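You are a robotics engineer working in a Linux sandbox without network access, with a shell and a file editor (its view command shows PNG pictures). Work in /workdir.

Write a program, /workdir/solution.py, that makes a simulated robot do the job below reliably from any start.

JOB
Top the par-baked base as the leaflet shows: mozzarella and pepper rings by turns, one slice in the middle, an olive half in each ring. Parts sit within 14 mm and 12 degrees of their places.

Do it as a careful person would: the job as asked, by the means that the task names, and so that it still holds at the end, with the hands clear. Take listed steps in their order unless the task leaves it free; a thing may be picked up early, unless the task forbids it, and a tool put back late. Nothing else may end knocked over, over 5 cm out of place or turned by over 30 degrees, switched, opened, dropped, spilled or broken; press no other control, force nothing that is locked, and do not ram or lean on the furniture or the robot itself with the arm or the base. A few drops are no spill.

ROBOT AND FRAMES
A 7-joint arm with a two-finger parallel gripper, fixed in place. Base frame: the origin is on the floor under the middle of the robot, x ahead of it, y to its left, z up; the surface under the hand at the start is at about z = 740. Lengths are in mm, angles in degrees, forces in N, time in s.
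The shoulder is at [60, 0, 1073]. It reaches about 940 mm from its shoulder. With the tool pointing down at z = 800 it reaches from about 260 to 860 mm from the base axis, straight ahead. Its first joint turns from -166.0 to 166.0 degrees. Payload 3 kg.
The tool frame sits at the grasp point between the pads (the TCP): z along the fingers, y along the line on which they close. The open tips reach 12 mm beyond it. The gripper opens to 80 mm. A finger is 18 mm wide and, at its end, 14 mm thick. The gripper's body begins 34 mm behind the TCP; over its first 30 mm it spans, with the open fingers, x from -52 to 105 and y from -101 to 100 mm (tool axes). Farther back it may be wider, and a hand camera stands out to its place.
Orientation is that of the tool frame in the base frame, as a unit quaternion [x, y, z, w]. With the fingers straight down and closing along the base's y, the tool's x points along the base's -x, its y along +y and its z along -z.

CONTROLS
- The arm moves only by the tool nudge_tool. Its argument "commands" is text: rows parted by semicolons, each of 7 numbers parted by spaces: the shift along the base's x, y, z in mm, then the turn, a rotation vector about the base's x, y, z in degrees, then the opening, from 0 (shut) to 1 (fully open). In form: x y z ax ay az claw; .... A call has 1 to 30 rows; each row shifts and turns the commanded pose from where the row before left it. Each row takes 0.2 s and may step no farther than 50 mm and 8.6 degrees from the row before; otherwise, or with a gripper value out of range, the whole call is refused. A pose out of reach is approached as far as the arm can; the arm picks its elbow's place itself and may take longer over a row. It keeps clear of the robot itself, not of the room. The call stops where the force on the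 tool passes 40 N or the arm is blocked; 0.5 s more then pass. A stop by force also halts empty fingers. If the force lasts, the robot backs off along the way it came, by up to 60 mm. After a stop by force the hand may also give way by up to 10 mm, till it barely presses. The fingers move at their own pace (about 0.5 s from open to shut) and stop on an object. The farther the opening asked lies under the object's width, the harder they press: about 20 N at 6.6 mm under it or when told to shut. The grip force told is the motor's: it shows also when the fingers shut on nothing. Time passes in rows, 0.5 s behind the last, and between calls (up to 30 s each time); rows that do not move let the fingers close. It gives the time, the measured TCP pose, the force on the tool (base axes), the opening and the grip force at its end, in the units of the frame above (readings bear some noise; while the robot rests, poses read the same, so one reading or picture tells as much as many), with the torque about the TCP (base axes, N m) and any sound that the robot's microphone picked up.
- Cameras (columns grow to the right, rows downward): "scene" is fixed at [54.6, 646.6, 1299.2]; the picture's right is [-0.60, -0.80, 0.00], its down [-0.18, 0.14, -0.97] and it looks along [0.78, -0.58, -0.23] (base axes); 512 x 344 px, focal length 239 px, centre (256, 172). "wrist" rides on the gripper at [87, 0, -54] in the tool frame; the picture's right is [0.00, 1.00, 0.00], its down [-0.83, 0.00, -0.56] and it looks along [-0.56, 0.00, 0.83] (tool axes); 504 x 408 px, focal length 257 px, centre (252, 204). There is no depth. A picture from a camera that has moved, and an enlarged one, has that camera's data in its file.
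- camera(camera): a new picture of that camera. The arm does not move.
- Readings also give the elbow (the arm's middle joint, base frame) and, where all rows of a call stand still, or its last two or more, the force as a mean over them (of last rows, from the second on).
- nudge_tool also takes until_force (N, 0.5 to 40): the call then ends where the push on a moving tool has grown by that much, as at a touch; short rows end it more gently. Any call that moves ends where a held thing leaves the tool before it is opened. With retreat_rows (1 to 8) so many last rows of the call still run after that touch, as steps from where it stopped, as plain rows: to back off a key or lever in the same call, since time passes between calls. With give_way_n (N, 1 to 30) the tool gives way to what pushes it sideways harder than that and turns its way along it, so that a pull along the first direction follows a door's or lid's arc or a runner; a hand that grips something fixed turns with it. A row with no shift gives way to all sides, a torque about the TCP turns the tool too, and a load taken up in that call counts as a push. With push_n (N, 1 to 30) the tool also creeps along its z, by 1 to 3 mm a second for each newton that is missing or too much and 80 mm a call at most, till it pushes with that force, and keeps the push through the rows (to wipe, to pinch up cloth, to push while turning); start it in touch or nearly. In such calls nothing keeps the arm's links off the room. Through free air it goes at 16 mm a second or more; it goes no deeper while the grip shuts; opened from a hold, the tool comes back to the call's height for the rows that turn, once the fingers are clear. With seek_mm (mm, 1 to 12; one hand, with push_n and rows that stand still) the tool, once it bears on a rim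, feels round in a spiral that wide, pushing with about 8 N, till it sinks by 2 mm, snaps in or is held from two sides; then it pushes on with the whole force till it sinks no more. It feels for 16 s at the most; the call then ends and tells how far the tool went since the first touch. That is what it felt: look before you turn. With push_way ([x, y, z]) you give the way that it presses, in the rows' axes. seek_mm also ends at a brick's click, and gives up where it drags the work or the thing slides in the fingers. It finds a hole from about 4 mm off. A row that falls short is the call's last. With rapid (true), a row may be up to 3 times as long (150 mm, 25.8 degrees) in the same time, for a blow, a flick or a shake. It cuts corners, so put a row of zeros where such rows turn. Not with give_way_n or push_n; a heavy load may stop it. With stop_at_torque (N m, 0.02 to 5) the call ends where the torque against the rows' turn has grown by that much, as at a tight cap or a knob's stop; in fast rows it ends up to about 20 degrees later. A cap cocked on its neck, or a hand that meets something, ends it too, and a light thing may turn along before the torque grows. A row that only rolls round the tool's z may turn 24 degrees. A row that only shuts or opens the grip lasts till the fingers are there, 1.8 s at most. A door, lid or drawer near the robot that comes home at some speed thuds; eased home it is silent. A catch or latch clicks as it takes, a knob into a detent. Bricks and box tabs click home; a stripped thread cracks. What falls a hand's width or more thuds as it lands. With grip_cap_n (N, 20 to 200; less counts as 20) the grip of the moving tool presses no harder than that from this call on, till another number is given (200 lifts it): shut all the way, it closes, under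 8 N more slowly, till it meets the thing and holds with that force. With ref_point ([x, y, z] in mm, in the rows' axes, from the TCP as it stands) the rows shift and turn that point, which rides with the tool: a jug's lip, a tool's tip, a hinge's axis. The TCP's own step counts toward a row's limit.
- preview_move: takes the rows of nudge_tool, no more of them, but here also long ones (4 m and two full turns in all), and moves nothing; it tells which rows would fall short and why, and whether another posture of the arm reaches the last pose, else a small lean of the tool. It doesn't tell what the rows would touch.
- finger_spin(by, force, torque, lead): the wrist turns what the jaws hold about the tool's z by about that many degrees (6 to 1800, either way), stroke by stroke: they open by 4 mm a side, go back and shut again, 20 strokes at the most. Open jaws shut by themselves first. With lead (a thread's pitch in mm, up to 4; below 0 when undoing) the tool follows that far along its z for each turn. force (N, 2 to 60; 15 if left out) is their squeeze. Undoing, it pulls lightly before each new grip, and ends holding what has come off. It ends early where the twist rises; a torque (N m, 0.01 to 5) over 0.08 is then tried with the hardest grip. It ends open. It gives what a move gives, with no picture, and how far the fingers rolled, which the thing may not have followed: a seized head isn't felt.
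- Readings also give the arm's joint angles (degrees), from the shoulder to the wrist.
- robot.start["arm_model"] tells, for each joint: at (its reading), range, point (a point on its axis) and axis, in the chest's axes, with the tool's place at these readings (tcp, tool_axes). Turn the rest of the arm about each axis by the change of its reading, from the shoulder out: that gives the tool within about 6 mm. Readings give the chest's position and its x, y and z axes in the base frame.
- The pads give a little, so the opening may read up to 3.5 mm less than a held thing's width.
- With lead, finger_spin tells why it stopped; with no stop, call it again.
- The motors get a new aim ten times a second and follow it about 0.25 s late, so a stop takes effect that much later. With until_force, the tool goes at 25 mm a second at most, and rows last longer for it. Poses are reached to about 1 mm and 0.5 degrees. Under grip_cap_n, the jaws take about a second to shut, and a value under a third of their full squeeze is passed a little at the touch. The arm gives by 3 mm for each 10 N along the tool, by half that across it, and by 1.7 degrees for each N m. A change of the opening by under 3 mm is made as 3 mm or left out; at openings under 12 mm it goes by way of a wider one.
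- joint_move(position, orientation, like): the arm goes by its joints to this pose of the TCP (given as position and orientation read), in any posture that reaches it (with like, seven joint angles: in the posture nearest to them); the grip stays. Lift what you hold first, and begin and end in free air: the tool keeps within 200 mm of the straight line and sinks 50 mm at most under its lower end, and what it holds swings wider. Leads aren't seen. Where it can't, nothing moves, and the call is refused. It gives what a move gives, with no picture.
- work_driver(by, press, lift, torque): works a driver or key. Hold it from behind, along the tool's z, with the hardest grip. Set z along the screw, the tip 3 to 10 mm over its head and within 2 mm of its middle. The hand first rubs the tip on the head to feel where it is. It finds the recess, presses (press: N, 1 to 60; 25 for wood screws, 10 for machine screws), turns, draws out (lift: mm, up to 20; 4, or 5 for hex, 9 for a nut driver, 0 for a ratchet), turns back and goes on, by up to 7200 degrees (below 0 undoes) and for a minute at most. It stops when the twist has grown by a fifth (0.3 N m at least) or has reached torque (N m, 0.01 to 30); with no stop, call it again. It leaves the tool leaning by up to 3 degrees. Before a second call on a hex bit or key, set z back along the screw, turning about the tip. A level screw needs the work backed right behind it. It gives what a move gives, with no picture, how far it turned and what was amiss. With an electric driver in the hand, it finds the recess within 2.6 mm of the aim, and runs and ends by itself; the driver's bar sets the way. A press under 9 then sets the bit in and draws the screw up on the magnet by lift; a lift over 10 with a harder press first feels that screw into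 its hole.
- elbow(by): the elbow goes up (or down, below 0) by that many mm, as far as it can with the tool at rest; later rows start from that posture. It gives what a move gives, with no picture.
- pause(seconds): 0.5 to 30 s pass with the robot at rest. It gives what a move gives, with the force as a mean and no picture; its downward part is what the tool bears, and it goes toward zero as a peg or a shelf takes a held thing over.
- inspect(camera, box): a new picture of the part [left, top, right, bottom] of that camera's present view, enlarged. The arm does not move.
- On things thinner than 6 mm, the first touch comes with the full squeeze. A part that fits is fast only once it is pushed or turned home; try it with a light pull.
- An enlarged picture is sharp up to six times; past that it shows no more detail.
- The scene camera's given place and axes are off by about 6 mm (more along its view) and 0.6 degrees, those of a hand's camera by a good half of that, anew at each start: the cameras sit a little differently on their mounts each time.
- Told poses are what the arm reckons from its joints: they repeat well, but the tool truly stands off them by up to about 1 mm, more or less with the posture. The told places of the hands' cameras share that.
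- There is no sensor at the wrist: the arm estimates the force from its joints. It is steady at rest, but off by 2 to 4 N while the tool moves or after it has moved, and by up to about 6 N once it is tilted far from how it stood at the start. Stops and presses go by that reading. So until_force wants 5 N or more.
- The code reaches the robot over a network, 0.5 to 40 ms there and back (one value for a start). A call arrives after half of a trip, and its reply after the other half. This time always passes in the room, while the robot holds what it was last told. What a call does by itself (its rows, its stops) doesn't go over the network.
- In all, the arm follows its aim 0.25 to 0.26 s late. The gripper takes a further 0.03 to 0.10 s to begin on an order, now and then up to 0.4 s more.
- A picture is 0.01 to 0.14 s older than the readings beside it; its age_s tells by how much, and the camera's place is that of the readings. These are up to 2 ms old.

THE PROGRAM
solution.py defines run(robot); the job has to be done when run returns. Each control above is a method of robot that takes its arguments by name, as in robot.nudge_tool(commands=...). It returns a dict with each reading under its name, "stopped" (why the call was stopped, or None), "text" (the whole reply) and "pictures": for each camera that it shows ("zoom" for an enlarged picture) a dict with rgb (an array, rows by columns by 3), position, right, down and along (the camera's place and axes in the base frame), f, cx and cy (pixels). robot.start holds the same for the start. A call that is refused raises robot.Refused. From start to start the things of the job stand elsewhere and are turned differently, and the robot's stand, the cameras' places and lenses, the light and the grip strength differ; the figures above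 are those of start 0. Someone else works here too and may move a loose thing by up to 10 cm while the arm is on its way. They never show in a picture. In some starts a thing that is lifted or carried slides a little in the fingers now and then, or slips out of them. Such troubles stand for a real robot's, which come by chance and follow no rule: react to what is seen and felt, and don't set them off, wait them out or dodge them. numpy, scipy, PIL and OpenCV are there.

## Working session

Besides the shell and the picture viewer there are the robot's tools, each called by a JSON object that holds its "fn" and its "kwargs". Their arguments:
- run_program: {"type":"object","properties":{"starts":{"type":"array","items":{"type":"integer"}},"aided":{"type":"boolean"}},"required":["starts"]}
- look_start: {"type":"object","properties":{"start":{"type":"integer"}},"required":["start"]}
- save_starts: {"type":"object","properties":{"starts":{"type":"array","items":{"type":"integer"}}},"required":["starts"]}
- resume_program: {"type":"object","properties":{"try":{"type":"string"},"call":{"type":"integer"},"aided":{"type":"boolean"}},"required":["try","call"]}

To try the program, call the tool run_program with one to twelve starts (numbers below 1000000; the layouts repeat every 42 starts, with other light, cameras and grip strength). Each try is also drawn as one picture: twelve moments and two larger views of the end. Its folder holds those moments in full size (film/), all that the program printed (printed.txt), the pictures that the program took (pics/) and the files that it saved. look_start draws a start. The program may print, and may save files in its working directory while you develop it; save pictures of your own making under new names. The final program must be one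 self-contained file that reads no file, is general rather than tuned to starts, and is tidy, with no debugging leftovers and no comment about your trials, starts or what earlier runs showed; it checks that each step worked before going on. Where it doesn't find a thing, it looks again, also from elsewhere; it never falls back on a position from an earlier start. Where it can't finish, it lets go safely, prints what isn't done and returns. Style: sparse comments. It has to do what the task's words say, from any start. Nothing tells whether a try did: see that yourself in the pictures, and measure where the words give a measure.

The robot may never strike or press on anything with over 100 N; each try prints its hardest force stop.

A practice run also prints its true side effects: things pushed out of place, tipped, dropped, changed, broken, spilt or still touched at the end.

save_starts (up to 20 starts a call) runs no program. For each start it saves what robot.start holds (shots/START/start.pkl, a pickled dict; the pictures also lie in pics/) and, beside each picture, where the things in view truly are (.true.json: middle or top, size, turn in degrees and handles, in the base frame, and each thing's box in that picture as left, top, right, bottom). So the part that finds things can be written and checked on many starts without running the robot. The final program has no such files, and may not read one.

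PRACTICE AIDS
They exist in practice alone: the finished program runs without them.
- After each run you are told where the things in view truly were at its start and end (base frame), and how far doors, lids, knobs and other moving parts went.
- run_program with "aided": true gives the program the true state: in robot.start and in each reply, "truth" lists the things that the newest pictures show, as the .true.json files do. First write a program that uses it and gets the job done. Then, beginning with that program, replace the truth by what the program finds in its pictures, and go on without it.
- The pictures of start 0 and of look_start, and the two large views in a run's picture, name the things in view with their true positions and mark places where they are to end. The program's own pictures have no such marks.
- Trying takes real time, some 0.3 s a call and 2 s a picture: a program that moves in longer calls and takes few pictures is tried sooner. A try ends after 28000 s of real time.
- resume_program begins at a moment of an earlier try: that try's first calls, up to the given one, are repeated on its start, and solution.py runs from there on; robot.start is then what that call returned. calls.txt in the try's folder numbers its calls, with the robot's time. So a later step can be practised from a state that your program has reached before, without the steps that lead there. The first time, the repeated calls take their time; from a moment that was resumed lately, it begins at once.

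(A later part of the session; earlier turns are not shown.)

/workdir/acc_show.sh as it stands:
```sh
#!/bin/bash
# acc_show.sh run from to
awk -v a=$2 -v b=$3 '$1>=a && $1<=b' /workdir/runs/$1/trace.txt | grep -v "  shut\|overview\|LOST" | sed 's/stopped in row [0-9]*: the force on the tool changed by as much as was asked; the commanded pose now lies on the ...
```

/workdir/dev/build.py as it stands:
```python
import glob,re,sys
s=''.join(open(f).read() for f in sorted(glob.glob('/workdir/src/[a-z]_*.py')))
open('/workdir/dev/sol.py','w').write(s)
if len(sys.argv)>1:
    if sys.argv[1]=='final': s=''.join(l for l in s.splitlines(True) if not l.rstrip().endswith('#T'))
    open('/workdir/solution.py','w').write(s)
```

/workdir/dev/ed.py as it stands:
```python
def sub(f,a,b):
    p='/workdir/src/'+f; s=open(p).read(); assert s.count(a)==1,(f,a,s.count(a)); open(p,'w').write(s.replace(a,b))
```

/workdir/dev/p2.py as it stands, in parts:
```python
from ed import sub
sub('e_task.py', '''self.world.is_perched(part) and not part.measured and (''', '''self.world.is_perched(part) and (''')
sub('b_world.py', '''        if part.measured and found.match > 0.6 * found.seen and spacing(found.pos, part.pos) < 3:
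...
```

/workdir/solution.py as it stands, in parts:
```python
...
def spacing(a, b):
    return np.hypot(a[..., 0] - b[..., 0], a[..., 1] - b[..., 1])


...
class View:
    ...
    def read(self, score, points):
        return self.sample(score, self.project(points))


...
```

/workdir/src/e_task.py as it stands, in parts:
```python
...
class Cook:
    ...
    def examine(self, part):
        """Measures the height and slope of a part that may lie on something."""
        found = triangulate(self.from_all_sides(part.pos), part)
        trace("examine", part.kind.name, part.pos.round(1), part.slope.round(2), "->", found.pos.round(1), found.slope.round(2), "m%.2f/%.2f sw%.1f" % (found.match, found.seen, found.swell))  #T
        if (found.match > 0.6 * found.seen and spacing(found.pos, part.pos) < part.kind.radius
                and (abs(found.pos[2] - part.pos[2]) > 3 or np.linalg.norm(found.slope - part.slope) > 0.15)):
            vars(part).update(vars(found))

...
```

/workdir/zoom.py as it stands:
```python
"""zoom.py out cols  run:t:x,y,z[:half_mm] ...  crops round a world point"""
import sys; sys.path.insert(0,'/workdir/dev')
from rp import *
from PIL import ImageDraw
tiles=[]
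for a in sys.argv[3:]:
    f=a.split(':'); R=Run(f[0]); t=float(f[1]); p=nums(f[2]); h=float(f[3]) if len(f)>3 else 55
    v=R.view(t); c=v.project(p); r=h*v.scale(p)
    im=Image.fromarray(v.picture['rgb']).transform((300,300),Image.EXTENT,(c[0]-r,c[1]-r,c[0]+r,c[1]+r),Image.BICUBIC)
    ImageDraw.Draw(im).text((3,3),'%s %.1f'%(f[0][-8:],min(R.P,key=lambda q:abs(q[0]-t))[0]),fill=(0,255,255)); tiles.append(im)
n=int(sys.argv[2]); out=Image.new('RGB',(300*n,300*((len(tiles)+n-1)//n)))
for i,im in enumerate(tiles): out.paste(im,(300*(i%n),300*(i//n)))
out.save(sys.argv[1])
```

```bash
cd /workdir; for s in 4 12 6 20; do echo == $s; grep -h "examine\|ACCID" runs/032_start$s/trace.txt | sed 's/mozzarella //g; s/pepper //g; s/ half//g; s/  */ /g' | cut -c1-150 | head -24; done
```

```text
== 4
 93.6 ACCIDENT slice near [762. 53. 795.] row 11/14
136.6 ACCIDENT slice near [691. 167. 794.] row 8/15
205.8 ACCIDENT slice near [710. 229. 795.] row 6/12
228.1 examine slice [707.4 222.4 760.3] [-0. -0.51 0. ] -> [709.9 222. 752.4] [ 0.06 -0.76 0. ] m0.97/1.00 sw0.2
268.7 examine slice [691.2 167.1 759. ] [0. 0. 0.] -> [692.8 167.4 760.2] [0.02 0.09 0. ] m0.73/1.00 sw-0.5
320.7 ACCIDENT ring near [731. -27. 795.] row 5/12
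341.7 examine ring [725.7 -23.3 764.9] [ 0.03 -0.27 0. ] -> [726.5 -22.9 763.5] [ 0.04 -0.2 0. ] m0.94/1.00 sw0.4
411.8 ACCIDENT ring near [803. -29. 795.] row 7/13
433.6 examine ring [801.2 -36.1 757.8] [-0.41 0.51 0. ] -> [803.8 -35.2 751. ] [-0.42 0.52 0. ] m0.98/1.00 sw0.5
443.0 ACCIDENT ring near [799. 13. 794.] row 2/7
466.1 examine ring [801.9 3.2 768.1] [-0.03 0.03 0. ] -> [801.3 2.7 766.8] [-0.04 0.06 0. ] m0.96/1.00 sw0.3
516.5 ACCIDENT olive near [756. -22. 795.] row 10/16
540.0 examine olive [777.1 27.7 769. ] [0. 0. 0.] -> [776.9 27.4 768.5] [ 0.02 -0.03 0. ] m1.00/1.00 sw-0.2
568.5 ACCIDENT olive near [640. 61. 795.] row 12/15
589.4 examine olive [642.3 58.6 768. ] [0. 0. 0.] -> [642.6 58.6 767.3] [0.03 0.04 0. ] m0.97/1.00 sw-0.2
658.2 examine olive [619.8 74.2 767.9] [0. 0. 0.] -> [619.6 74.2 767.4] [-0.02 -0.08 0. ] m0.95/1.00 sw-0.2
725.6 examine olive [618.7 74.6 767.9] [0. 0. 0.] -> [618.8 74.6 767.1] [-0.01 -0.08 0. ] m0.95/1.00 sw-0.2
769.0 ACCIDENT olive near [712. 5. 794.] row 9/11
== 12
 81.0 ACCIDENT slice near [738. 127. 795.] row 7/16
103.9 examine slice [737. 129. 749.2] [-0.07 -0.48 0. ] -> [737. 128.6 746.4] [-0.04 -0.39 0. ] m0.80/1.00 sw0.3
114.0 ACCIDENT slice near [693. -4. 796.] row 5/10
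237.4 ACCIDENT ring near [ 728. -195. 794.] row 2/13
336.1 ACCIDENT ring near [ 717. -226. 794.] row 8/12
383.1 examine ring [ 728.9 -190.2 748.8] [-0. -0.41 0. ] -> [ 729.2 -189.5 748. ] [ 0.02 -0.38 0. ] m0.92/1.00 sw0.2
437.2 ACCIDENT ring near [713. -94. 796.] row 9/11
484.4 ACCIDENT olive near [ 724. -217. 795.] row 5/15
539.5 ACCIDENT olive near [675. -90. 794.] row 5/10
595.9 examine olive [ 683.6 -100.9 759. ] [0. 0. 0.] -> [ 683.6 -103.6 764.5] [0.59 0.62 0. ] m0.62/1.00 sw0.4
626.5 examine olive [ 683.4 -101.3 759. ] [0. 0. 0.] -> [ 683.7 -103.9 764.8] [0.52 0.5 0. ] m0.67/1.00 sw0.1
658.8 examine olive [ 683.8 -101.1 759. ] [0. 0. 0.] -> [ 683.4 -103.5 764.5] [0.54 0.66 0. ] m0.66/1.00 sw0.4
689.4 examine olive [682.2 -98.8 760.4] [0. 0. 0.] -> [ 680.6 -101.9 765.1] [0.28 0.18 0. ] m0.78/1.00 sw0.1
732.2 examine olive [680.3 -98.6 759. ] [0. 0. 0.] -> [ 680.3 -101.6 765.3] [0.23 0.25 0. ] m0.78/1.00 sw0.1
762.4 examine olive [ 679.4 -101.8 765.3] [0.23 0.25 0. ] -> [ 680.4 -102.2 765.3] [0.25 0.07 0. ] m0.78/1.00 sw0.0
804.9 examine olive [680.3 -97.9 759. ] [0. 0. 0.] -> [ 680.4 -101.9 765.3] [0.22 0.18 0. ] m0.79/1.00 sw0.1
835.5 examine olive [ 679.8 -102.2 765.3] [0.22 0.18 0. ] -> [ 680.5 -102.2 765.4] [0.26 0.09 0. ] m0.79/1.00 sw0.0
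864.7 examine olive [ 680. -102.2 765.3] [0.22 0.18 0. ] -> [ 680.4 -102. 765.4] [0.23 0.16 0. ] m0.79/1.00 sw0.1
892.6 examine olive [ 680.2 -102.8 765.3] [0.22 0.18 0. ] -> [ 680.3 -103.3 765.1] [-0. 0.18 0. ] m0.89/1.00 sw0.0
912.1 examine olive [ 680.3 -105.7 759. ] [0. 0. 0.] -> [ 680.3 -103.6 765.1] [-0. 0.1 0. ] m0.90/1.00 sw-0.1
943.5 examine olive [ 680.3 -103.3 765.1] [-0. 0.1 0. ] -> [ 680.3 -103.2 765.3] [-0.01 0.27 0. ] m0.89/1.00 sw-0.0
968.0 examine olive [ 680.3 -105.8 759. ] [0. 0. 0.] -> [ 680.2 -103. 764.9] [-0.01 0.27 0. ] m0.91/1.00 sw0.1
992.0 examine olive [ 680.7 -105.5 759. ] [0. 0. 0.] -> [ 680. -103.2 765.1] [-0.03 0.21 0. ] m0.91/1.00 sw0.1
1025.2 examine olive [ 680. -102.8 765.1] [-0.03 0.21 0. ] -> [ 679.8 -102.8 764.7] [ 0.04 -0.14 0. ] m0.85/1.00 sw0.1
== 6
 77.2 ACCIDENT slice near [580. 484. 794.] row 9/13
205.9 ACCIDENT ring near [614. 430. 795.] row 6/13
228.1 examine ring [617.6 427.2 765.8] [0.14 0.27 0. ] -> [617.7 427.6 765.1] [0.12 0.28 0. ] m1.00/1.00 sw0.6
261.9 ACCIDENT ring near [671. 390. 794.] row 6/15
396.7 examine ring [672. 384.9 761.2] [-0.51 0.27 0. ] -> [670.6 388.8 755.2] [-0.85 0.48 0. ] m0.95/1.00 sw0.6
426.0 examine ring [671.3 388.4 755.2] [-0.85 0.48 0. ] -> [671.6 388.4 755.2] [-0.81 0.46 0. ] m0.92/1.00 sw0.5
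454.2 examine ring [671.6 388.9 755.2] [-0.85 0.48 0. ] -> [672.2 388.5 754.8] [-0.8 0.46 0. ] m0.92/1.00 sw0.6
481.4 examine ring [671.8 387.2 755.2] [-0.85 0.48 0. ] -> [671.9 387.8 754.6] [-0.79 0.51 0. ] m0.95/1.00 sw0.6
509.9 examine ring [672. 387.9 755.2] [-0.85 0.48 0. ] -> [672.8 387.3 754.3] [-0.75 0.47 0. ] m0.95/1.00 sw0.4
537.8 examine ring [672. 387.7 755.2] [-0.85 0.48 0. ] -> [674.2 387.6 753.8] [-0.73 0.49 0. ] m0.95/1.00 sw0.5
556.5 ACCIDENT ring near [612. 493. 792.] row 7/10
579.4 examine ring [615.2 492.3 764.6] [ 0.1 -0.24 0. ] -> [614.5 492.6 764.3] [ 0.07 -0.2 0. ] m0.94/1.00 sw0.5
672.3 ACCIDENT olive near [667. 311. 794.] row 6/12
695.6 examine olive [668. 310.2 748.6] [-0.44 0.44 0. ] -> [668.5 310.4 747.9] [-0.27 0.29 0. ] m1.00/1.00 sw-0.2
== 20
 82.3 ACCIDENT slice near [664. -56. 794.] row 8/13
149.9 ACCIDENT slice near [641. -14. 794.] row 9/15
212.7 ACCIDENT slice near [686. 138. 794.] row 1/9
297.7 ACCIDENT ring near [ 636. -178. 794.] row 7/13
320.8 examine ring [ 633.1 -173.7 766. ] [-0.07 -0.27 0. ] -> [ 634.1 -173.1 764.6] [-0.07 -0.21 0. ] m0.97/1.00 sw0.3
348.1 examine ring [ 633. -174.4 766. ] [-0.07 -0.27 0. ] -> [ 633.5 -173.5 764.9] [-0.07 -0.21 0. ] m0.98/1.00 sw0.3
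377.5 examine ring [ 633.9 -171.1 765.1] [-0.07 -0.27 0. ] -> [ 634.4 -170.5 764.2] [-0.07 -0.18 0. ] m0.97/1.00 sw0.4
406.8 examine ring [ 633.5 -170.1 765.1] [-0.07 -0.27 0. ] -> [ 633.6 -170.5 764.4] [-0.07 -0.19 0. ] m0.97/1.00 sw0.4
441.2 examine ring [ 648.9 -166.1 763.7] [-0.03 -0.2 0. ] -> [ 649.3 -165.7 763.3] [-0.02 -0.15 0. ] m0.92/1.00 sw0.3
473.5 examine ring [ 653.6 -161.6 759. ] [0. 0. 0.] -> [ 653.2 -162.3 761.5] [-0.03 -0.09 0. ] m0.94/1.00 sw0.4
556.4 ACCIDENT ring near [ 760. -210. 795.] row 6/13
578.6 examine ring [ 760.1 -209. 740. ] [0. 0. 0.] -> [ 760.8 -209. 740.2] [-0.02 0. 0. ] m0.95/1.00 sw0.3
653.4 ACCIDENT olive near [ 549. -320. 794.] row 3/14
685.8 examine olive [ 549.2 -321. 753.8] [0. 0.51 0. ] -> [ 550.6 -321.9 748.3] [-0.25 0.37 0. ] m0.83/1.00 sw-0.2
711.5 examine olive [ 549.4 -319.8 748.3] [-0.25 0.37 0. ] -> [ 549.5 -320. 748.5] [-0.35 0.45 0. ] m0.83/1.00 sw-0.2
740.3 examine olive [ 550.3 -322.2 748.3] [-0.25 0.37 0. ] -> [ 551.9 -325.4 744.3] [-0.19 0.14 0. ] m0.93/1.00 sw-0.2
832.9 ACCIDENT olive near [ 606. -237. 795.] row 3/9
854.2 examine olive [ 609.9 -232.7 740. ] [0. 0. 0.] -> [ 609.9 -233. 739.8] [0.02 0.04 0. ] m0.85/1.00 sw-0.2
```

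```bash
cd /workdir; ./acc_show.sh 032_start12 535 770 150; python3 zoom.py /tmp/z.png 4 032_start12:590:682,-103,764:45 032_start12:595:682,-103,764:45 032_start12:605:682,-103,764:45 032_start12:700:682,-103,764:45
```

```text
539.5 hand [ 1.1 1.7 14. ] yaw -19.7 m0.72/0.72 sw0.1 True w17.9 F3.0
539.5 ACCIDENT olive near [675. -90. 794.] row 5/10
557.9 pick olive [ 623. -369.8 744. ] yaw 94 m0.94 grip -86/0 w28/13.8 c1.5 now [-0. 0.5] 0.83/1.00
562.8 hand [ 0.1 -1.5 15.1] yaw -0.3 m0.52/0.52 sw0.3 True w15.6 F11.2
566.0 hand [ 2.9 -1.6 15.1] yaw -1.4 m0.44/0.50 sw-0.0 True w14.8 F8.6
568.2 put [633.7 -20.5 759. ] drop 8.5 yaw -87 [-0.2 -0.1 -0.3]
571.4 -> [-1.8 -2.7 0. ] yaw 0.4 m0.80
571.4 search olive
583.2 new olive [ 683.6 -100.9 759. ] [0. 0. 0.] m1.00 sw0.3 9
595.9 examine olive [ 683.6 -100.9 759. ] [0. 0. 0.] -> [ 683.6 -103.6 764.5] [0.59 0.62 0. ] m0.62/1.00 sw0.4
599.6 push olive [ 685. -103.4 764.5] (([707.7, -97.3, 782.6]), ([ 682.6, -104.1, 782.6]), '15/0')
603.4 gone olive [ 685. -103.4 764.5] m0.64 False False
603.4 search olive
614.0 new olive [ 683.4 -101.3 759. ] [0. 0. 0.] m0.97 sw0.2 9
626.5 examine olive [ 683.4 -101.3 759. ] [0. 0. 0.] -> [ 683.7 -103.9 764.8] [0.52 0.5 0. ] m0.67/1.00 sw0.1
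630.4 push olive [ 684.5 -104.2 764.8] (([707.2, -98.1, 782.6]), ([ 682.1, -104.8, 782.6]), '15/0')
634.7 gone olive [ 684.5 -104.2 764.8] m0.64 False False
634.7 search olive
645.9 new olive [ 683.8 -101.1 759. ] [0. 0. 0.] m1.00 sw0.3 9
658.8 examine olive [ 683.8 -101.1 759. ] [0. 0. 0.] -> [ 683.4 -103.5 764.5] [0.54 0.66 0. ] m0.66/1.00 sw0.4
666.1 pick olive [ 684.8 -103.5 764.5] yaw 192 m1.00 [0.54 0.66 0. ] grip 50/10 w30/15.8 c7.1 now [0.5 1. ] 1.00/1.00
673.3 hand [-0.3 -5.8 19.9] yaw -80.4 m0.36/0.66 sw-0.3 False w15.6 F0.0
689.4 examine olive [682.2 -98.8 760.4] [0. 0. 0.] -> [ 680.6 -101.9 765.1] [0.28 0.18 0. ] m0.78/1.00 sw0.1
693.4 push olive [ 680.6 -101.8 765.1] None
697.3 pick olive [ 680.6 -101.8 765.1] yaw 198 m0.98 [0.28 0.18 0. ] grip 25/10 w28/13.9 c4.8 now [0.1 0.1] 0.86/1.00
704.3 hand [ 2.5 0.9 19.3] yaw -2.0 m0.16/0.58 sw-0.1 False w14.0 F0.2
706.6 seems unfilled
710.0 gone olive [ 680.7 -101.7 765.1] m0.69 False False
710.0 search olive
719.5 new olive [680.3 -98.6 759. ] [0. 0. 0.] m0.91 sw0.4 9
732.2 examine olive [680.3 -98.6 759. ] [0. 0. 0.] -> [ 680.3 -101.6 765.3] [0.23 0.25 0. ] m0.78/1.00 sw0.1
735.1 push olive [ 679.9 -101.9 765.3] None
738.8 pick olive [ 679.9 -101.9 765.3] yaw 11 m0.86 [0.23 0.25 0. ] grip 71/10 w32/17.7 c6.3 now [-0.4 -0.2] 0.83/1.00
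745.8 hand [-6.8 -0.5 19.4] yaw 5.7 m0.14/0.73 sw0.1 False w17.9 F0.2
762.4 examine olive [ 679.4 -101.8 765.3] [0.23 0.25 0. ] -> [ 680.4 -102.2 765.3] [0.25 0.07 0. ] m0.78/1.00 sw0.0
```

View /tmp/z.png

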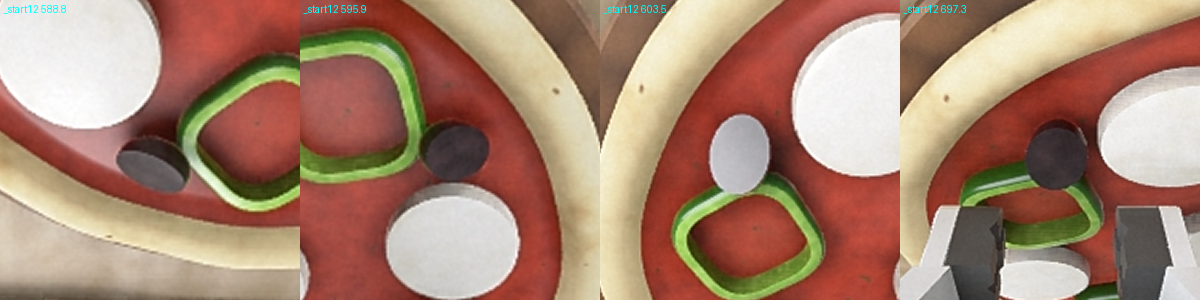

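```bash
cd /workdir; ./acc_show.sh 032_start20 295 500 150; echo; ./acc_show.sh 032_start6 390 560 150
```

```text
297.7 hand [-0.2 -0.1 14.1] yaw 0.8 m0.48/0.59 sw0.6 True w43.8 F6.6
297.7 ACCIDENT ring near [ 636. -178. 794.] row 7/13
304.1 new ring [ 633.9 -172.4 765.1] [-0.07 -0.27 0. ] m0.83 sw0.2 9
320.8 examine ring [ 633.1 -173.7 766. ] [-0.07 -0.27 0. ] -> [ 634.1 -173.1 764.6] [-0.07 -0.21 0. ] m0.97/1.00 sw0.3
327.1 pick ring [ 633.5 -173.9 766. ] yaw 6 m1.00 [-0.07 -0.27 0. ] grip 51/-15 w58/42.0 c2.6 now [-0.7 -0.4] 0.83/1.00
331.9 hand [-7.3 1.9 16.8] yaw -5.8 m0.09/0.64 sw-0.0 False w41.2 F0.1
348.1 examine ring [ 633. -174.4 766. ] [-0.07 -0.27 0. ] -> [ 633.5 -173.5 764.9] [-0.07 -0.21 0. ] m0.98/1.00 sw0.3
349.9 push ring [ 634. -174.5 766. ] (([ 634. , -174.5, 781.3]), ([ 659.4, -149.1, 781.3]), '43/0')
360.1 STOP [ 632.6 -175.5 787.7] [ 632.6 -174.3 781.3] [0.8, 0.6, 2.2]
377.5 examine ring [ 633.9 -171.1 765.1] [-0.07 -0.27 0. ] -> [ 634.4 -170.5 764.2] [-0.07 -0.18 0. ] m0.97/1.00 sw0.4
385.9 pick ring [ 634.3 -170.5 765.1] yaw 2 m0.91 [-0.07 -0.27 0. ] grip -43/5 w58/42.0 c4.2 now [-0.2 0.8] 0.91/1.00
393.3 hand [12.1 3.3 15.2] yaw -36.1 m0.09/0.69 sw0.0 False w43.7 F0.0
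406.8 examine ring [ 633.5 -170.1 765.1] [-0.07 -0.27 0. ] -> [ 633.6 -170.5 764.4] [-0.07 -0.19 0. ] m0.97/1.00 sw0.4
408.9 push ring [ 633.1 -171.7 765.1] (([ 633.1, -171.7, 780.6]), ([ 658.6, -146.3, 780.6]), '42/0')
441.2 examine ring [ 648.9 -166.1 763.7] [-0.03 -0.2 0. ] -> [ 649.3 -165.7 763.3] [-0.02 -0.15 0. ] m0.92/1.00 sw0.3
444.0 push ring [ 649. -166.5 763.7] (([ 649. , -166.5, 780.6]), ([ 667. , -135.3, 780.6]), '60/0')
473.5 examine ring [ 653.6 -161.6 759. ] [0. 0. 0.] -> [ 653.2 -162.3 761.5] [-0.03 -0.09 0. ] m0.94/1.00 sw0.4
478.3 push ring [ 654.8 -162.5 759. ] (([ 654.8, -162.5, 774.3]), ([ 664.1, -127.8, 774.3]), '-18/0')
494.8 tray seems moved white tray 0.30625 0.1

396.7 examine ring [672. 384.9 761.2] [-0.51 0.27 0. ] -> [670.6 388.8 755.2] [-0.85 0.48 0. ] m0.95/1.00 sw0.6
403.4 push ring [670.2 388.7 755.2] (([673.5, 386.2, 778. ]), ([704.7, 368.2, 778. ]), '-38/-20')
412.0 STOP [673.6 385.8 786.2] [673.8 385.9 778. ] [1.0, 0.7, 1.3]
426.0 examine ring [671.3 388.4 755.2] [-0.85 0.48 0. ] -> [671.6 388.4 755.2] [-0.81 0.46 0. ] m0.92/1.00 sw0.5
427.9 push ring [671.7 388.4 755.2] (([674.4, 386.7, 777.4]), ([705.6, 368.7, 777.4]), '-33/-15')
440.3 STOP [673.8 387.3 787. ] [673.7 387.4 777.4] [1.7, 0.1, 0.4]
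454.2 examine ring [671.6 388.9 755.2] [-0.85 0.48 0. ] -> [672.2 388.5 754.8] [-0.8 0.46 0. ] m0.92/1.00 sw0.6
459.2 pick ring [672. 388.1 755.2] yaw 8 m0.98 [-0.85 0.48 0. ] grip 143/10 w58/42.0 c6.6 now [0.2 0. ] 1.00/1.00
464.2 hand [ 7.3 2.5 24.1] yaw 6.4 m0.08/0.84 sw0.1 False w41.6 F0.0
481.4 examine ring [671.8 387.2 755.2] [-0.85 0.48 0. ] -> [671.9 387.8 754.6] [-0.79 0.51 0. ] m0.95/1.00 sw0.6
483.4 push ring [671.7 387.3 755.2] (([674.4, 385.6, 777.4]), ([705.6, 367.6, 777.4]), '-32/-15')
496.0 STOP [673.5 386.5 786.3] [673.8 386.2 777.4] [1.4, -0.1, 1.1]
509.9 examine ring [672. 387.9 755.2] [-0.85 0.48 0. ] -> [672.8 387.3 754.3] [-0.75 0.47 0. ] m0.95/1.00 sw0.4
516.3 push ring [672. 387.1 755.2] (([674.7, 385.4, 777.4]), ([705.9, 367.4, 777.4]), '-33/-15')
523.8 STOP [675.6 386.1 785.3] [674.7 386. 777.4] [2.0, -1.2, 3.3]
537.8 examine ring [672. 387.7 755.2] [-0.85 0.48 0. ] -> [674.2 387.6 753.8] [-0.73 0.49 0. ] m0.95/1.00 sw0.5
551.9 pick ring [673.2 387.2 755.2] yaw 9 m0.92 [-0.85 0.48 0. ] grip 144/10 w58/42.0 c5.8 now [ 1.2 -0.6] 0.92/1.00
556.5 hand [-2.4 0.7 12.7] yaw -1.7 m0.48/0.53 sw-0.5 True w43.8 F9.5
556.5 ACCIDENT ring near [612. 493. 792.] row 7/10
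```

```bash
cd /workdir/dev; cat > p3.py <<'EOF'
from ed import sub
sub('e_task.py', '''        if (found.match > 0.6 * found.seen and spacing(found.pos, part.pos) < part.kind.radius
                and (abs(found.pos[2] - part.pos[2]) > 3 or np.linalg.norm(found.slope - part.slope) > 0.15)):
''', '''        differs = abs(found.pos[2] - part.pos[2]) > 2 or np.abs([found.slope, part.slope]).max() > 0.12
        if differs and found.match > 0.7 * found.seen and spacing(found.pos, part.pos) < part.kind.radius:
''')
EOF
python3 p3.py && python3 build.py dev && python3 -c "import ast;ast.parse(open('/workdir/solution.py').read())"; grep -c ACCIDENT ../solution.py; cp -r ../src ../src_033
```

```text
0
```

{"fn": "run_program", "kwargs": {"starts": [95,96,97,98,99,100,101,102,103,104,105,106]}}

```text
start 95: the program ran to its end; ended at 397 s after 273 calls; force stops 0; side effects: none; picture: runs/033_start95/film.png
truly, at the start (base frame, mm): mozzarella slice middle [333.0, 576.0, 749.0], turned 4.0 degrees; mozzarella slice middle [300.0, 661.0, 749.0], turned 102.0 degrees; mozzarella slice middle [388.0, 640.0, 749.0], turned 58.0 degrees; mozzarella slice middle [357.0, 725.0, 749.0], turned -140.0 degrees; mozzarella slice middle [457.0, 713.0, 749.0], turned -175.0 degrees; green pepper ring middle [791.0, 348.0, 748.0], turned 85.0 degrees; green pepper ring middle [843.0, 287.0, 748.0], turned 132.0 degrees; green pepper ring middle [730.0, 296.0, 748.0], turned 66.0 degrees; green pepper ring middle [782.0, 235.0, 748.0], turned 57.0 degrees; black olive half middle [686.0, 252.0, 749.0], turned -141.0 degrees; black olive half middle [731.0, 198.0, 749.0], turned -151.0 degrees; black olive half middle [620.0, 245.0, 749.0], turned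 -162.0 degrees; black olive half middle [690.0, 151.0, 749.0], turned 81.0 degrees
truly, at the end (base frame, mm): mozzarella slice middle [554.0, 452.0, 764.0], turned -11.0 degrees; mozzarella slice middle [630.0, 453.0, 764.0], turned 40.0 degrees; mozzarella slice middle [554.0, 377.0, 764.0], turned 51.0 degrees; mozzarella slice middle [477.0, 454.0, 764.0], turned 152.0 degrees; mozzarella slice middle [554.0, 527.0, 764.0], turned -160.0 degrees; green pepper ring middle [608.0, 507.0, 763.0], turned 45.0 degrees; green pepper ring middle [608.0, 400.0, 763.0], turned 45.0 degrees; green pepper ring middle [500.0, 509.0, 763.0], turned 134.0 degrees; green pepper ring middle [500.0, 400.0, 763.0], turned 45.0 degrees; black olive half middle [501.0, 509.0, 764.0], turned -45.0 degrees; black olive half middle [608.0, 508.0, 764.0], turned -43.0 degrees; black olive half middle [607.0, 401.0, 764.0], turned 140.0 degrees; black olive half middle [501.0, 400.0, 764.0], turned 134.0 degrees; par-baked base middle [553.0, 454.0, 759.0], turned -45.0 degrees; round serving board middle [553.0, 454.0, 746.0], turned -45.0 degrees

start 96: the program ran to its end; ended at 355 s after 250 calls; force stops 0; side effects: none; picture: runs/033_start96/film.png
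truly, at the start (base frame, mm): mozzarella slice middle [622.0, 228.0, 749.0], turned -43.0 degrees; mozzarella slice middle [661.0, 309.0, 749.0], turned 55.0 degrees; mozzarella slice middle [707.0, 231.0, 749.0], turned 11.0 degrees; mozzarella slice middle [747.0, 312.0, 749.0], turned 173.0 degrees; mozzarella slice middle [792.0, 234.0, 749.0], turned -160.0 degrees; green pepper ring middle [800.0, -249.0, 748.0], turned 46.0 degrees; green pepper ring middle [803.0, -329.0, 748.0], turned 94.0 degrees; green pepper ring middle [720.0, -252.0, 748.0], turned 27.0 degrees; green pepper ring middle [723.0, -332.0, 748.0], turned 19.0 degrees; black tray middle [705.0, 271.0, 745.0], turned -88.0 degrees
truly, at the end (base frame, mm): mozzarella slice middle [764.0, 34.0, 764.0], turned -56.0 degrees; mozzarella slice middle [656.0, 31.0, 764.0], turned -19.0 degrees; mozzarella slice middle [767.0, -74.0, 764.0], turned -55.0 degrees; mozzarella slice middle [712.0, -20.0, 764.0], turned 171.0 degrees; mozzarella slice middle [660.0, -75.0, 764.0], turned -159.0 degrees; green pepper ring middle [790.0, -25.0, 763.0], turned 91.0 degrees; green pepper ring middle [713.0, -97.0, 763.0], turned 91.0 degrees; green pepper ring middle [636.0, -22.0, 763.0], turned 91.0 degrees; green pepper ring middle [710.0, 56.0, 763.0], turned 92.0 degrees; black olive half middle [788.0, -23.0, 764.0], turned -86.0 degrees; black olive half middle [709.0, 55.0, 764.0], turned -89.0 degrees; black olive half middle [635.0, -21.0, 764.0], turned 93.0 degrees; black olive half middle [711.0, -97.0, 764.0], turned 91.0 degrees; par-baked base middle [712.0, -20.0, 759.0], turned -90.0 degrees; round serving board middle [712.0, -20.0, 746.0], turned -90.0 degrees

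start 97: the program ran to its end; ended at 478 s after 326 calls; force stops 0; side effects: none; picture: runs/033_start97/film.png
truly, at the start (base frame, mm): mozzarella slice middle [279.0, 634.0, 749.0], turned 6.0 degrees; mozzarella slice middle [243.0, 717.0, 749.0], turned 104.0 degrees; mozzarella slice middle [332.0, 700.0, 749.0], turned 61.0 degrees; mozzarella slice middle [297.0, 784.0, 749.0], turned -138.0 degrees; mozzarella slice middle [382.0, 780.0, 749.0], turned 66.0 degrees; green pepper ring middle [709.0, 426.0, 748.0], turned 89.0 degrees; green pepper ring middle [784.0, 354.0, 748.0], turned -161.0 degrees; green pepper ring middle [652.0, 369.0, 748.0], turned 71.0 degrees; green pepper ring middle [709.0, 313.0, 748.0], turned 62.0 degrees; black olive half middle [611.0, 321.0, 749.0], turned -137.0 degrees; black olive half middle [660.0, 272.0, 749.0], turned -147.0 degrees; black olive half middle [559.0, 298.0, 749.0], turned 101.0 degrees; black olive half middle [642.0, 233.0, 749.0], turned -97.0 degrees; white tray middle [677.0, 337.0, 745.0], turned -45.0 degrees; napkin middle [872.0, 135.0, 756.0], its own corners [[923.0, 141.0, 741.0], [928.0, 63.0, 756.0], [777.0, 82.0, 741.0], [852.0, 294.0, 741.0]], 34% lying open
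truly, at the end (base frame, mm): mozzarella slice middle [558.0, 524.0, 764.0], turned -54.0 degrees; mozzarella slice middle [482.0, 524.0, 764.0], turned 81.0 degrees; mozzarella slice middle [481.0, 449.0, 764.0], turned 46.0 degrees; mozzarella slice middle [406.0, 524.0, 764.0], turned 161.0 degrees; mozzarella slice middle [481.0, 601.0, 764.0], turned -62.0 degrees; green pepper ring middle [535.0, 579.0, 763.0], turned 135.0 degrees; green pepper ring middle [535.0, 471.0, 763.0], turned 135.0 degrees; green pepper ring middle [427.0, 471.0, 763.0], turned 135.0 degrees; green pepper ring middle [427.0, 578.0, 763.0], turned 45.0 degrees; black olive half middle [427.0, 577.0, 764.0], turned -45.0 degrees; black olive half middle [426.0, 470.0, 764.0], turned -49.0 degrees; black olive half middle [535.0, 470.0, 764.0], turned 133.0 degrees; black olive half middle [538.0, 574.0, 764.0], turned -40.0 degrees; par-baked base middle [482.0, 525.0, 759.0], turned -45.0 degrees; round serving board middle [482.0, 525.0, 746.0], turned -45.0 degrees

start 98: the program ran to its end; ended at 388 s after 257 calls; force stops 0; side effects: none; picture: runs/033_start98/film.png
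truly, at the start (base frame, mm): mozzarella slice middle [563.0, 295.0, 749.0], turned 68.0 degrees; mozzarella slice middle [623.0, 379.0, 749.0], turned 57.0 degrees; mozzarella slice middle [671.0, 302.0, 749.0], turned 13.0 degrees; mozzarella slice middle [709.0, 384.0, 749.0], turned 175.0 degrees; mozzarella slice middle [756.0, 307.0, 749.0], turned -158.0 degrees; green pepper ring middle [758.0, -169.0, 748.0], turned 32.0 degrees; green pepper ring middle [742.0, -247.0, 748.0], turned 80.0 degrees; green pepper ring middle [680.0, -152.0, 748.0], turned 14.0 degrees; green pepper ring middle [634.0, -249.0, 748.0], turned -37.0 degrees; black olive half middle [618.0, -144.0, 749.0], turned 166.0 degrees; black olive half middle [573.0, -100.0, 749.0], turned 103.0 degrees; black olive half middle [548.0, -194.0, 749.0], turned -172.0 degrees; par-baked base middle [662.0, 80.0, 759.0], turned -90.0 degrees; round serving board middle [662.0, 80.0, 746.0], turned -90.0 degrees; black tray middle [668.0, 342.0, 745.0], turned -86.0 degrees
truly, at the end (base frame, mm): mozzarella slice middle [662.0, 79.0, 764.0], turned 76.0 degrees; mozzarella slice middle [716.0, 133.0, 764.0], turned 41.0 degrees; mozzarella slice middle [715.0, 26.0, 764.0], turned -55.0 degrees; mozzarella slice middle [609.0, 26.0, 764.0], turned 154.0 degrees; mozzarella slice middle [608.0, 133.0, 764.0], turned 139.0 degrees; green pepper ring middle [739.0, 80.0, 763.0], turned 90.0 degrees; green pepper ring middle [664.0, 156.0, 763.0], turned 90.0 degrees; green pepper ring middle [588.0, 80.0, 763.0], turned 0.0 degrees; green pepper ring middle [662.0, 4.0, 763.0], turned -90.0 degrees; black olive half middle [664.0, 156.0, 764.0], turned -90.0 degrees; black olive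 half middle [586.0, 78.0, 764.0], turned 87.0 degrees; black olive half middle [662.0, 5.0, 764.0], turned 90.0 degrees; black olive half middle [740.0, 80.0, 764.0], turned -87.0 degrees; par-baked base middle [662.0, 80.0, 759.0], turned -90.0 degrees; round serving board middle [662.0, 80.0, 746.0], turned -90.0 degrees; white tray middle [667.0, -191.0, 745.0], turned -102.0 degrees

start 99: the program ran to its end; ended at 371 s after 264 calls; force stops 0; side effects: none; picture: runs/033_start99/film.png
truly, at the start (base frame, mm): mozzarella slice middle [578.0, 225.0, 749.0], turned -43.0 degrees; mozzarella slice middle [618.0, 307.0, 749.0], turned 55.0 degrees; mozzarella slice middle [663.0, 228.0, 749.0], turned 11.0 degrees; mozzarella slice middle [704.0, 310.0, 749.0], turned 173.0 degrees; mozzarella slice middle [748.0, 231.0, 749.0], turned -160.0 degrees; green pepper ring middle [778.0, -234.0, 748.0], turned 95.0 degrees; green pepper ring middle [780.0, -333.0, 748.0], turned -148.0 degrees; green pepper ring middle [686.0, -242.0, 748.0], turned 24.0 degrees; green pepper ring middle [683.0, -322.0, 748.0], turned 15.0 degrees; black olive half middle [622.0, -246.0, 749.0], turned 177.0 degrees; black olive half middle [629.0, -398.0, 745.0], turned 117.0 degrees; black olive half middle [558.0, -268.0, 749.0], turned -135.0 degrees; black olive half middle [522.0, -345.0, 745.0], turned -122.0 degrees; par-baked base middle [662.0, -20.0, 759.0], turned -90.0 degrees; round serving board middle [662.0, -20.0, 746.0], turned -90.0 degrees
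truly, at the end (base frame, mm): mozzarella slice middle [661.0, -21.0, 764.0], turned -57.0 degrees; mozzarella slice middle [715.0, 34.0, 764.0], turned 33.0 degrees; mozzarella slice middle [608.0, -74.0, 764.0], turned -4.0 degrees; mozzarella slice middle [715.0, -75.0, 764.0], turned 102.0 degrees; mozzarella slice middle [608.0, 31.0, 764.0], turned 147.0 degrees; green pepper ring middle [737.0, -21.0, 763.0], turned 91.0 degrees; green pepper ring middle [662.0, -96.0, 763.0], turned 90.0 degrees; green pepper ring middle [660.0, 56.0, 763.0], turned 90.0 degrees; green pepper ring middle [585.0, -22.0, 763.0], turned 0.0 degrees; black olive half middle [659.0, 56.0, 764.0], turned -90.0 degrees; black olive half middle [737.0, -22.0, 764.0], turned 94.0 degrees; black olive half middle [660.0, -96.0, 764.0], turned -88.0 degrees; black olive half middle [585.0, -23.0, 764.0], turned -87.0 degrees; par-baked base middle [662.0, -20.0, 759.0], turned -90.0 degrees; round serving board middle [662.0, -20.0, 746.0], turned -90.0 degrees; white tray middle [680.0, -282.0, 745.0], turned -91.0 degrees

start 100: the program ran to its end; ended at 436 s after 292 calls; force stops 0; side effects: none; picture: runs/033_start100/film.png
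truly, at the start (base frame, mm): mozzarella slice middle [258.0, 652.0, 749.0], turned 5.0 degrees; mozzarella slice middle [223.0, 736.0, 749.0], turned 103.0 degrees; mozzarella slice middle [312.0, 718.0, 749.0], turned 59.0 degrees; mozzarella slice middle [279.0, 802.0, 749.0], turned -139.0 degrees; mozzarella slice middle [367.0, 783.0, 749.0], turned -112.0 degrees; green pepper ring middle [716.0, 429.0, 748.0], turned 90.0 degrees; green pepper ring middle [773.0, 372.0, 748.0], turned 137.0 degrees; green pepper ring middle [660.0, 372.0, 748.0], turned 71.0 degrees; green pepper ring middle [716.0, 315.0, 748.0], turned 62.0 degrees; black olive half middle [619.0, 324.0, 749.0], turned -137.0 degrees; black olive half middle [668.0, 274.0, 749.0], turned -147.0 degrees; black olive half middle [555.0, 302.0, 749.0], turned -112.0 degrees; black olive half middle [639.0, 245.0, 749.0], turned -150.0 degrees; par-baked base middle [482.0, 525.0, 759.0], turned -45.0 degrees; round serving board middle [482.0, 525.0, 746.0], turned -45.0 degrees; black tray middle [282.0, 743.0, 745.0], turned -40.0 degrees
truly, at the end (base frame, mm): mozzarella slice middle [560.0, 524.0, 764.0], turned -56.0 degrees; mozzarella slice middle [485.0, 601.0, 764.0], turned 86.0 degrees; mozzarella slice middle [484.0, 448.0, 764.0], turned 44.0 degrees; mozzarella slice middle [485.0, 525.0, 764.0], turned 41.0 degrees; mozzarella slice middle [408.0, 524.0, 764.0], turned 165.0 degrees; green pepper ring middle [538.0, 580.0, 763.0], turned 135.0 degrees; green pepper ring middle [538.0, 471.0, 763.0], turned 45.0 degrees; green pepper ring middle [430.0, 578.0, 763.0], turned 135.0 degrees; green pepper ring middle [431.0, 471.0, 763.0], turned 135.0 degrees; black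 olive half middle [433.0, 576.0, 764.0], turned -43.0 degrees; black olive half middle [539.0, 578.0, 764.0], turned -46.0 degrees; black olive half middle [539.0, 469.0, 764.0], turned -45.0 degrees; black olive half middle [432.0, 470.0, 764.0], turned -48.0 degrees; par-baked base middle [482.0, 525.0, 759.0], turned -45.0 degrees; round serving board middle [482.0, 525.0, 746.0], turned -45.0 degrees

start 101: the program ran to its end; ended at 395 s after 273 calls; force stops 0; side effects: none; picture: runs/033_start101/film.png
truly, at the start (base frame, mm): mozzarella slice middle [579.0, 220.0, 749.0], turned -138.0 degrees; mozzarella slice middle [637.0, 303.0, 749.0], turned 54.0 degrees; mozzarella slice middle [682.0, 224.0, 749.0], turned 11.0 degrees; mozzarella slice middle [723.0, 305.0, 749.0], turned 172.0 degrees; mozzarella slice middle [767.0, 226.0, 749.0], turned -161.0 degrees; green pepper ring middle [752.0, -250.0, 748.0], turned 44.0 degrees; green pepper ring middle [752.0, -330.0, 748.0], turned 92.0 degrees; green pepper ring middle [672.0, -250.0, 748.0], turned 26.0 degrees; green pepper ring middle [672.0, -330.0, 748.0], turned 17.0 degrees; black olive half middle [609.0, -255.0, 749.0], turned 178.0 degrees; black olive half middle [606.0, -399.0, 745.0], turned -50.0 degrees; black olive half middle [544.0, -263.0, 749.0], turned -101.0 degrees; black olive half middle [567.0, -325.0, 749.0], turned 165.0 degrees; white tray middle [667.0, -290.0, 745.0], turned -90.0 degrees
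truly, at the end (base frame, mm): mozzarella slice middle [717.0, -74.0, 764.0], turned 169.0 degrees; mozzarella slice middle [663.0, -19.0, 764.0], turned 34.0 degrees; mozzarella slice middle [610.0, 35.0, 764.0], turned -50.0 degrees; mozzarella slice middle [607.0, -73.0, 764.0], turned 157.0 degrees; mozzarella slice middle [717.0, 35.0, 764.0], turned -168.0 degrees; green pepper ring middle [662.0, 57.0, 763.0], turned 90.0 degrees; green pepper ring middle [586.0, -20.0, 763.0], turned 90.0 degrees; green pepper ring middle [739.0, -19.0, 763.0], turned 90.0 degrees; green pepper ring middle [663.0, -96.0, 763.0], turned 1.0 degrees; black olive half middle [739.0, -19.0, 764.0], turned -87.0 degrees; black olive half middle [586.0, -20.0, 764.0], turned -88.0 degrees; black olive half middle [664.0, -95.0, 764.0], turned -89.0 degrees; black olive half middle [662.0, 56.0, 764.0], turned -89.0 degrees; par-baked base middle [662.0, -20.0, 759.0], turned -90.0 degrees; round serving board middle [662.0, -20.0, 746.0], turned -90.0 degrees; white tray middle [667.0, -290.0, 745.0], turned -90.0 degrees

start 102: the program ran to its end; ended at 483 s after 322 calls; force stops 0; side effects: none; picture: runs/033_start102/film.png
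truly, at the start (base frame, mm): mozzarella slice middle [574.0, 221.0, 749.0], turned -41.0 degrees; mozzarella slice middle [610.0, 304.0, 749.0], turned 57.0 degrees; mozzarella slice middle [659.0, 227.0, 749.0], turned 13.0 degrees; mozzarella slice middle [696.0, 310.0, 749.0], turned 175.0 degrees; mozzarella slice middle [743.0, 233.0, 749.0], turned -158.0 degrees; green pepper ring middle [765.0, -253.0, 748.0], turned -137.0 degrees; green pepper ring middle [784.0, -340.0, 748.0], turned -134.0 degrees; green pepper ring middle [672.0, -254.0, 748.0], turned 31.0 degrees; green pepper ring middle [681.0, -334.0, 748.0], turned 23.0 degrees; black olive half middle [610.0, -266.0, 749.0], turned -176.0 degrees; black olive half middle [623.0, -375.0, 749.0], turned 56.0 degrees; black olive half middle [545.0, -233.0, 749.0], turned -4.0 degrees; black olive half middle [558.0, -349.0, 749.0], turned -149.0 degrees
truly, at the end (base frame, mm): mozzarella slice middle [663.0, -20.0, 764.0], turned -56.0 degrees; mozzarella slice middle [716.0, 33.0, 764.0], turned 34.0 degrees; mozzarella slice middle [716.0, -73.0, 764.0], turned -64.0 degrees; mozzarella slice middle [607.0, -75.0, 764.0], turned 152.0 degrees; mozzarella slice middle [609.0, 34.0, 764.0], turned 146.0 degrees; green pepper ring middle [663.0, 56.0, 763.0], turned -90.0 degrees; green pepper ring middle [663.0, -96.0, 763.0], turned -90.0 degrees; green pepper ring middle [739.0, -20.0, 763.0], turned 0.0 degrees; green pepper ring middle [587.0, -21.0, 763.0], turned 90.0 degrees; black olive half middle [664.0, 55.0, 764.0], turned -89.0 degrees; black olive half middle [740.0, -21.0, 764.0], turned 91.0 degrees; black olive half middle [664.0, -95.0, 764.0], turned 94.0 degrees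; black olive half middle [589.0, -20.0, 764.0], turned -88.0 degrees; par-baked base middle [662.0, -20.0, 759.0], turned -90.0 degrees; round serving board middle [662.0, -20.0, 746.0], turned -90.0 degrees; black tray middle [656.0, 267.0, 745.0], turned -86.0 degrees

start 103: the program ran to its end; ended at 389 s after 254 calls; force stops 0; side effects: none; picture: runs/033_start103/film.png
truly, at the start (base frame, mm): mozzarella slice middle [613.0, 165.0, 749.0], turned 109.0 degrees; mozzarella slice middle [665.0, 251.0, 749.0], turned 59.0 degrees; mozzarella slice middle [716.0, 175.0, 749.0], turned 15.0 degrees; mozzarella slice middle [751.0, 259.0, 749.0], turned 177.0 degrees; mozzarella slice middle [801.0, 184.0, 749.0], turned -156.0 degrees; green pepper ring middle [819.0, -304.0, 748.0], turned 44.0 degrees; green pepper ring middle [833.0, -405.0, 748.0], turned -19.0 degrees; green pepper ring middle [739.0, -304.0, 748.0], turned 26.0 degrees; green pepper ring middle [739.0, -384.0, 748.0], turned 17.0 degrees; black olive half middle [676.0, -309.0, 749.0], turned 178.0 degrees; black olive half middle [676.0, -379.0, 749.0], turned 168.0 degrees; black olive half middle [634.0, -309.0, 749.0], turned 167.0 degrees; black olive half middle [641.0, -420.0, 749.0], turned -65.0 degrees
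truly, at the end (base frame, mm): mozzarella slice middle [712.0, -71.0, 764.0], turned 94.0 degrees; mozzarella slice middle [767.0, -18.0, 764.0], turned 43.0 degrees; mozzarella slice middle [659.0, -18.0, 764.0], turned -37.0 degrees; mozzarella slice middle [764.0, -126.0, 764.0], turned 117.0 degrees; mozzarella slice middle [657.0, -125.0, 764.0], turned -164.0 degrees; green pepper ring middle [789.0, -70.0, 763.0], turned 89.0 degrees; green pepper ring middle [712.0, -146.0, 763.0], turned -90.0 degrees; green pepper ring middle [714.0, 6.0, 763.0], turned 90.0 degrees; green pepper ring middle [635.0, -71.0, 763.0], turned 0.0 degrees; black olive half middle [712.0, 6.0, 764.0], turned -90.0 degrees; black olive half middle [787.0, -71.0, 764.0], turned -88.0 degrees; black olive half middle [635.0, -70.0, 764.0], turned -92.0 degrees; black olive half middle [710.0, -146.0, 764.0], turned -85.0 degrees; par-baked base middle [712.0, -70.0, 759.0], turned -90.0 degrees; round serving board middle [712.0, -70.0, 746.0], turned -90.0 degrees

start 104: the program ran to its end; ended at 448 s after 310 calls; force stops 0; side effects: none; picture: runs/033_start104/film.png
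truly, at the start (base frame, mm): mozzarella slice middle [594.0, 168.0, 749.0], turned -47.0 degrees; mozzarella slice middle [638.0, 246.0, 749.0], turned 51.0 degrees; mozzarella slice middle [678.0, 164.0, 749.0], turned 7.0 degrees; mozzarella slice middle [724.0, 243.0, 749.0], turned 169.0 degrees; mozzarella slice middle [763.0, 161.0, 749.0], turned -164.0 degrees; green pepper ring middle [752.0, -300.0, 748.0], turned 45.0 degrees; green pepper ring middle [752.0, -380.0, 748.0], turned 92.0 degrees; green pepper ring middle [672.0, -300.0, 748.0], turned 26.0 degrees; green pepper ring middle [672.0, -380.0, 748.0], turned 17.0 degrees; black olive half middle [609.0, -305.0, 749.0], turned 178.0 degrees; black olive half middle [609.0, -375.0, 749.0], turned 168.0 degrees; black olive half middle [544.0, -309.0, 749.0], turned -101.0 degrees
truly, at the end (base frame, mm): mozzarella slice middle [716.0, -17.0, 764.0], turned -38.0 degrees; mozzarella slice middle [661.0, -71.0, 764.0], turned 28.0 degrees; mozzarella slice middle [716.0, -123.0, 764.0], turned -46.0 degrees; mozzarella slice middle [608.0, -124.0, 764.0], turned 146.0 degrees; mozzarella slice middle [610.0, -16.0, 764.0], turned 146.0 degrees; green pepper ring middle [663.0, 6.0, 763.0], turned 90.0 degrees; green pepper ring middle [586.0, -69.0, 763.0], turned -90.0 degrees; green pepper ring middle [663.0, -146.0, 763.0], turned -1.0 degrees; green pepper ring middle [738.0, -70.0, 763.0], turned -1.0 degrees; black olive half middle [738.0, -70.0, 764.0], turned -89.0 degrees; black olive half middle [664.0, 5.0, 764.0], turned -91.0 degrees; black olive half middle [663.0, -145.0, 764.0], turned -89.0 degrees; black olive half middle [587.0, -69.0, 764.0], turned 88.0 degrees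; par-baked base middle [662.0, -70.0, 759.0], turned -90.0 degrees; round serving board middle [662.0, -70.0, 746.0], turned -90.0 degrees; black tray middle [680.0, 204.0, 745.0], turned -92.0 degrees

start 105: the program ran to its end; ended at 356 s after 240 calls; force stops 0; side effects: none; picture: runs/033_start105/film.png
truly, at the start (base frame, mm): mozzarella slice middle [190.0, 683.0, 749.0], turned -48.0 degrees; mozzarella slice middle [161.0, 780.0, 749.0], turned 100.0 degrees; mozzarella slice middle [249.0, 757.0, 749.0], turned 57.0 degrees; mozzarella slice middle [220.0, 843.0, 749.0], turned -142.0 degrees; mozzarella slice middle [307.0, 820.0, 749.0], turned -115.0 degrees; green pepper ring middle [643.0, 496.0, 748.0], turned 91.0 degrees; green pepper ring middle [721.0, 428.0, 748.0], turned -151.0 degrees; green pepper ring middle [587.0, 438.0, 748.0], turned 72.0 degrees; green pepper ring middle [646.0, 383.0, 748.0], turned 63.0 degrees; black olive half middle [548.0, 389.0, 749.0], turned -135.0 degrees; black olive half middle [599.0, 341.0, 749.0], turned -145.0 degrees; black olive half middle [519.0, 359.0, 749.0], turned -147.0 degrees; black olive half middle [570.0, 310.0, 749.0], turned -148.0 degrees; white tray middle [613.0, 407.0, 745.0], turned -43.0 degrees; napkin middle [801.0, 206.0, 756.0], its own corners [[852.0, 211.0, 741.0], [857.0, 133.0, 756.0], [706.0, 153.0, 741.0], [781.0, 364.0, 741.0]], 34% lying open
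truly, at the end (base frame, mm): mozzarella slice middle [412.0, 596.0, 764.0], turned -55.0 degrees; mozzarella slice middle [489.0, 596.0, 764.0], turned 27.0 degrees; mozzarella slice middle [414.0, 520.0, 764.0], turned 42.0 degrees; mozzarella slice middle [412.0, 671.0, 764.0], turned -141.0 degrees; mozzarella slice middle [335.0, 594.0, 764.0], turned 148.0 degrees; green pepper ring middle [357.0, 649.0, 763.0], turned 137.0 degrees; green pepper ring middle [467.0, 543.0, 763.0], turned 136.0 degrees; green pepper ring middle [465.0, 652.0, 763.0], turned 137.0 degrees; green pepper ring middle [359.0, 542.0, 763.0], turned 46.0 degrees; black olive half middle [356.0, 649.0, 764.0], turned -43.0 degrees; black olive half middle [463.0, 652.0, 764.0], turned -41.0 degrees; black olive half middle [465.0, 544.0, 764.0], turned -42.0 degrees; black olive half middle [357.0, 542.0, 764.0], turned -43.0 degrees; par-baked base middle [412.0, 595.0, 759.0], turned -45.0 degrees; round serving board middle [412.0, 595.0, 746.0], turned -45.0 degrees; white tray middle [613.0, 407.0, 745.0], turned -43.0 degrees

start 106: the program ran to its end; ended at 412 s after 279 calls; force stops 0; side effects: none; picture: runs/033_start106/film.png
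truly, at the start (base frame, mm): mozzarella slice middle [247.0, 636.0, 749.0], turned -1.0 degrees; mozzarella slice middle [222.0, 722.0, 749.0], turned 97.0 degrees; mozzarella slice middle [308.0, 694.0, 749.0], turned 53.0 degrees; mozzarella slice middle [284.0, 782.0, 749.0], turned -145.0 degrees; mozzarella slice middle [370.0, 753.0, 749.0], turned -118.0 degrees; green pepper ring middle [709.0, 426.0, 748.0], turned 89.0 degrees; green pepper ring middle [765.0, 369.0, 748.0], turned 137.0 degrees; green pepper ring middle [652.0, 369.0, 748.0], turned 71.0 degrees; green pepper ring middle [709.0, 313.0, 748.0], turned 62.0 degrees; black olive half middle [611.0, 321.0, 749.0], turned -137.0 degrees; black olive half middle [660.0, 272.0, 749.0], turned -147.0 degrees; black olive half middle [585.0, 223.0, 745.0], turned 124.0 degrees; black olive half middle [645.0, 201.0, 749.0], turned 157.0 degrees; par-baked base middle [482.0, 525.0, 759.0], turned -45.0 degrees; round serving board middle [482.0, 525.0, 746.0], turned -45.0 degrees; white tray middle [677.0, 337.0, 745.0], turned -45.0 degrees
truly, at the end (base frame, mm): mozzarella slice middle [483.0, 524.0, 764.0], turned -24.0 degrees; mozzarella slice middle [559.0, 525.0, 764.0], turned 29.0 degrees; mozzarella slice middle [483.0, 446.0, 764.0], turned 45.0 degrees; mozzarella slice middle [405.0, 525.0, 764.0], turned 155.0 degrees; mozzarella slice middle [483.0, 600.0, 764.0], turned -119.0 degrees; green pepper ring middle [430.0, 579.0, 763.0], turned 135.0 degrees; green pepper ring middle [536.0, 470.0, 763.0], turned 46.0 degrees; green pepper ring middle [537.0, 578.0, 763.0], turned 134.0 degrees; green pepper ring middle [430.0, 475.0, 763.0], turned 45.0 degrees; black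 olive half middle [430.0, 580.0, 764.0], turned -44.0 degrees; black olive half middle [537.0, 579.0, 764.0], turned -42.0 degrees; black olive half middle [429.0, 475.0, 764.0], turned 134.0 degrees; black olive half middle [537.0, 471.0, 764.0], turned 136.0 degrees; par-baked base middle [482.0, 525.0, 759.0], turned -45.0 degrees; round serving board middle [482.0, 525.0, 746.0], turned -45.0 degrees
```

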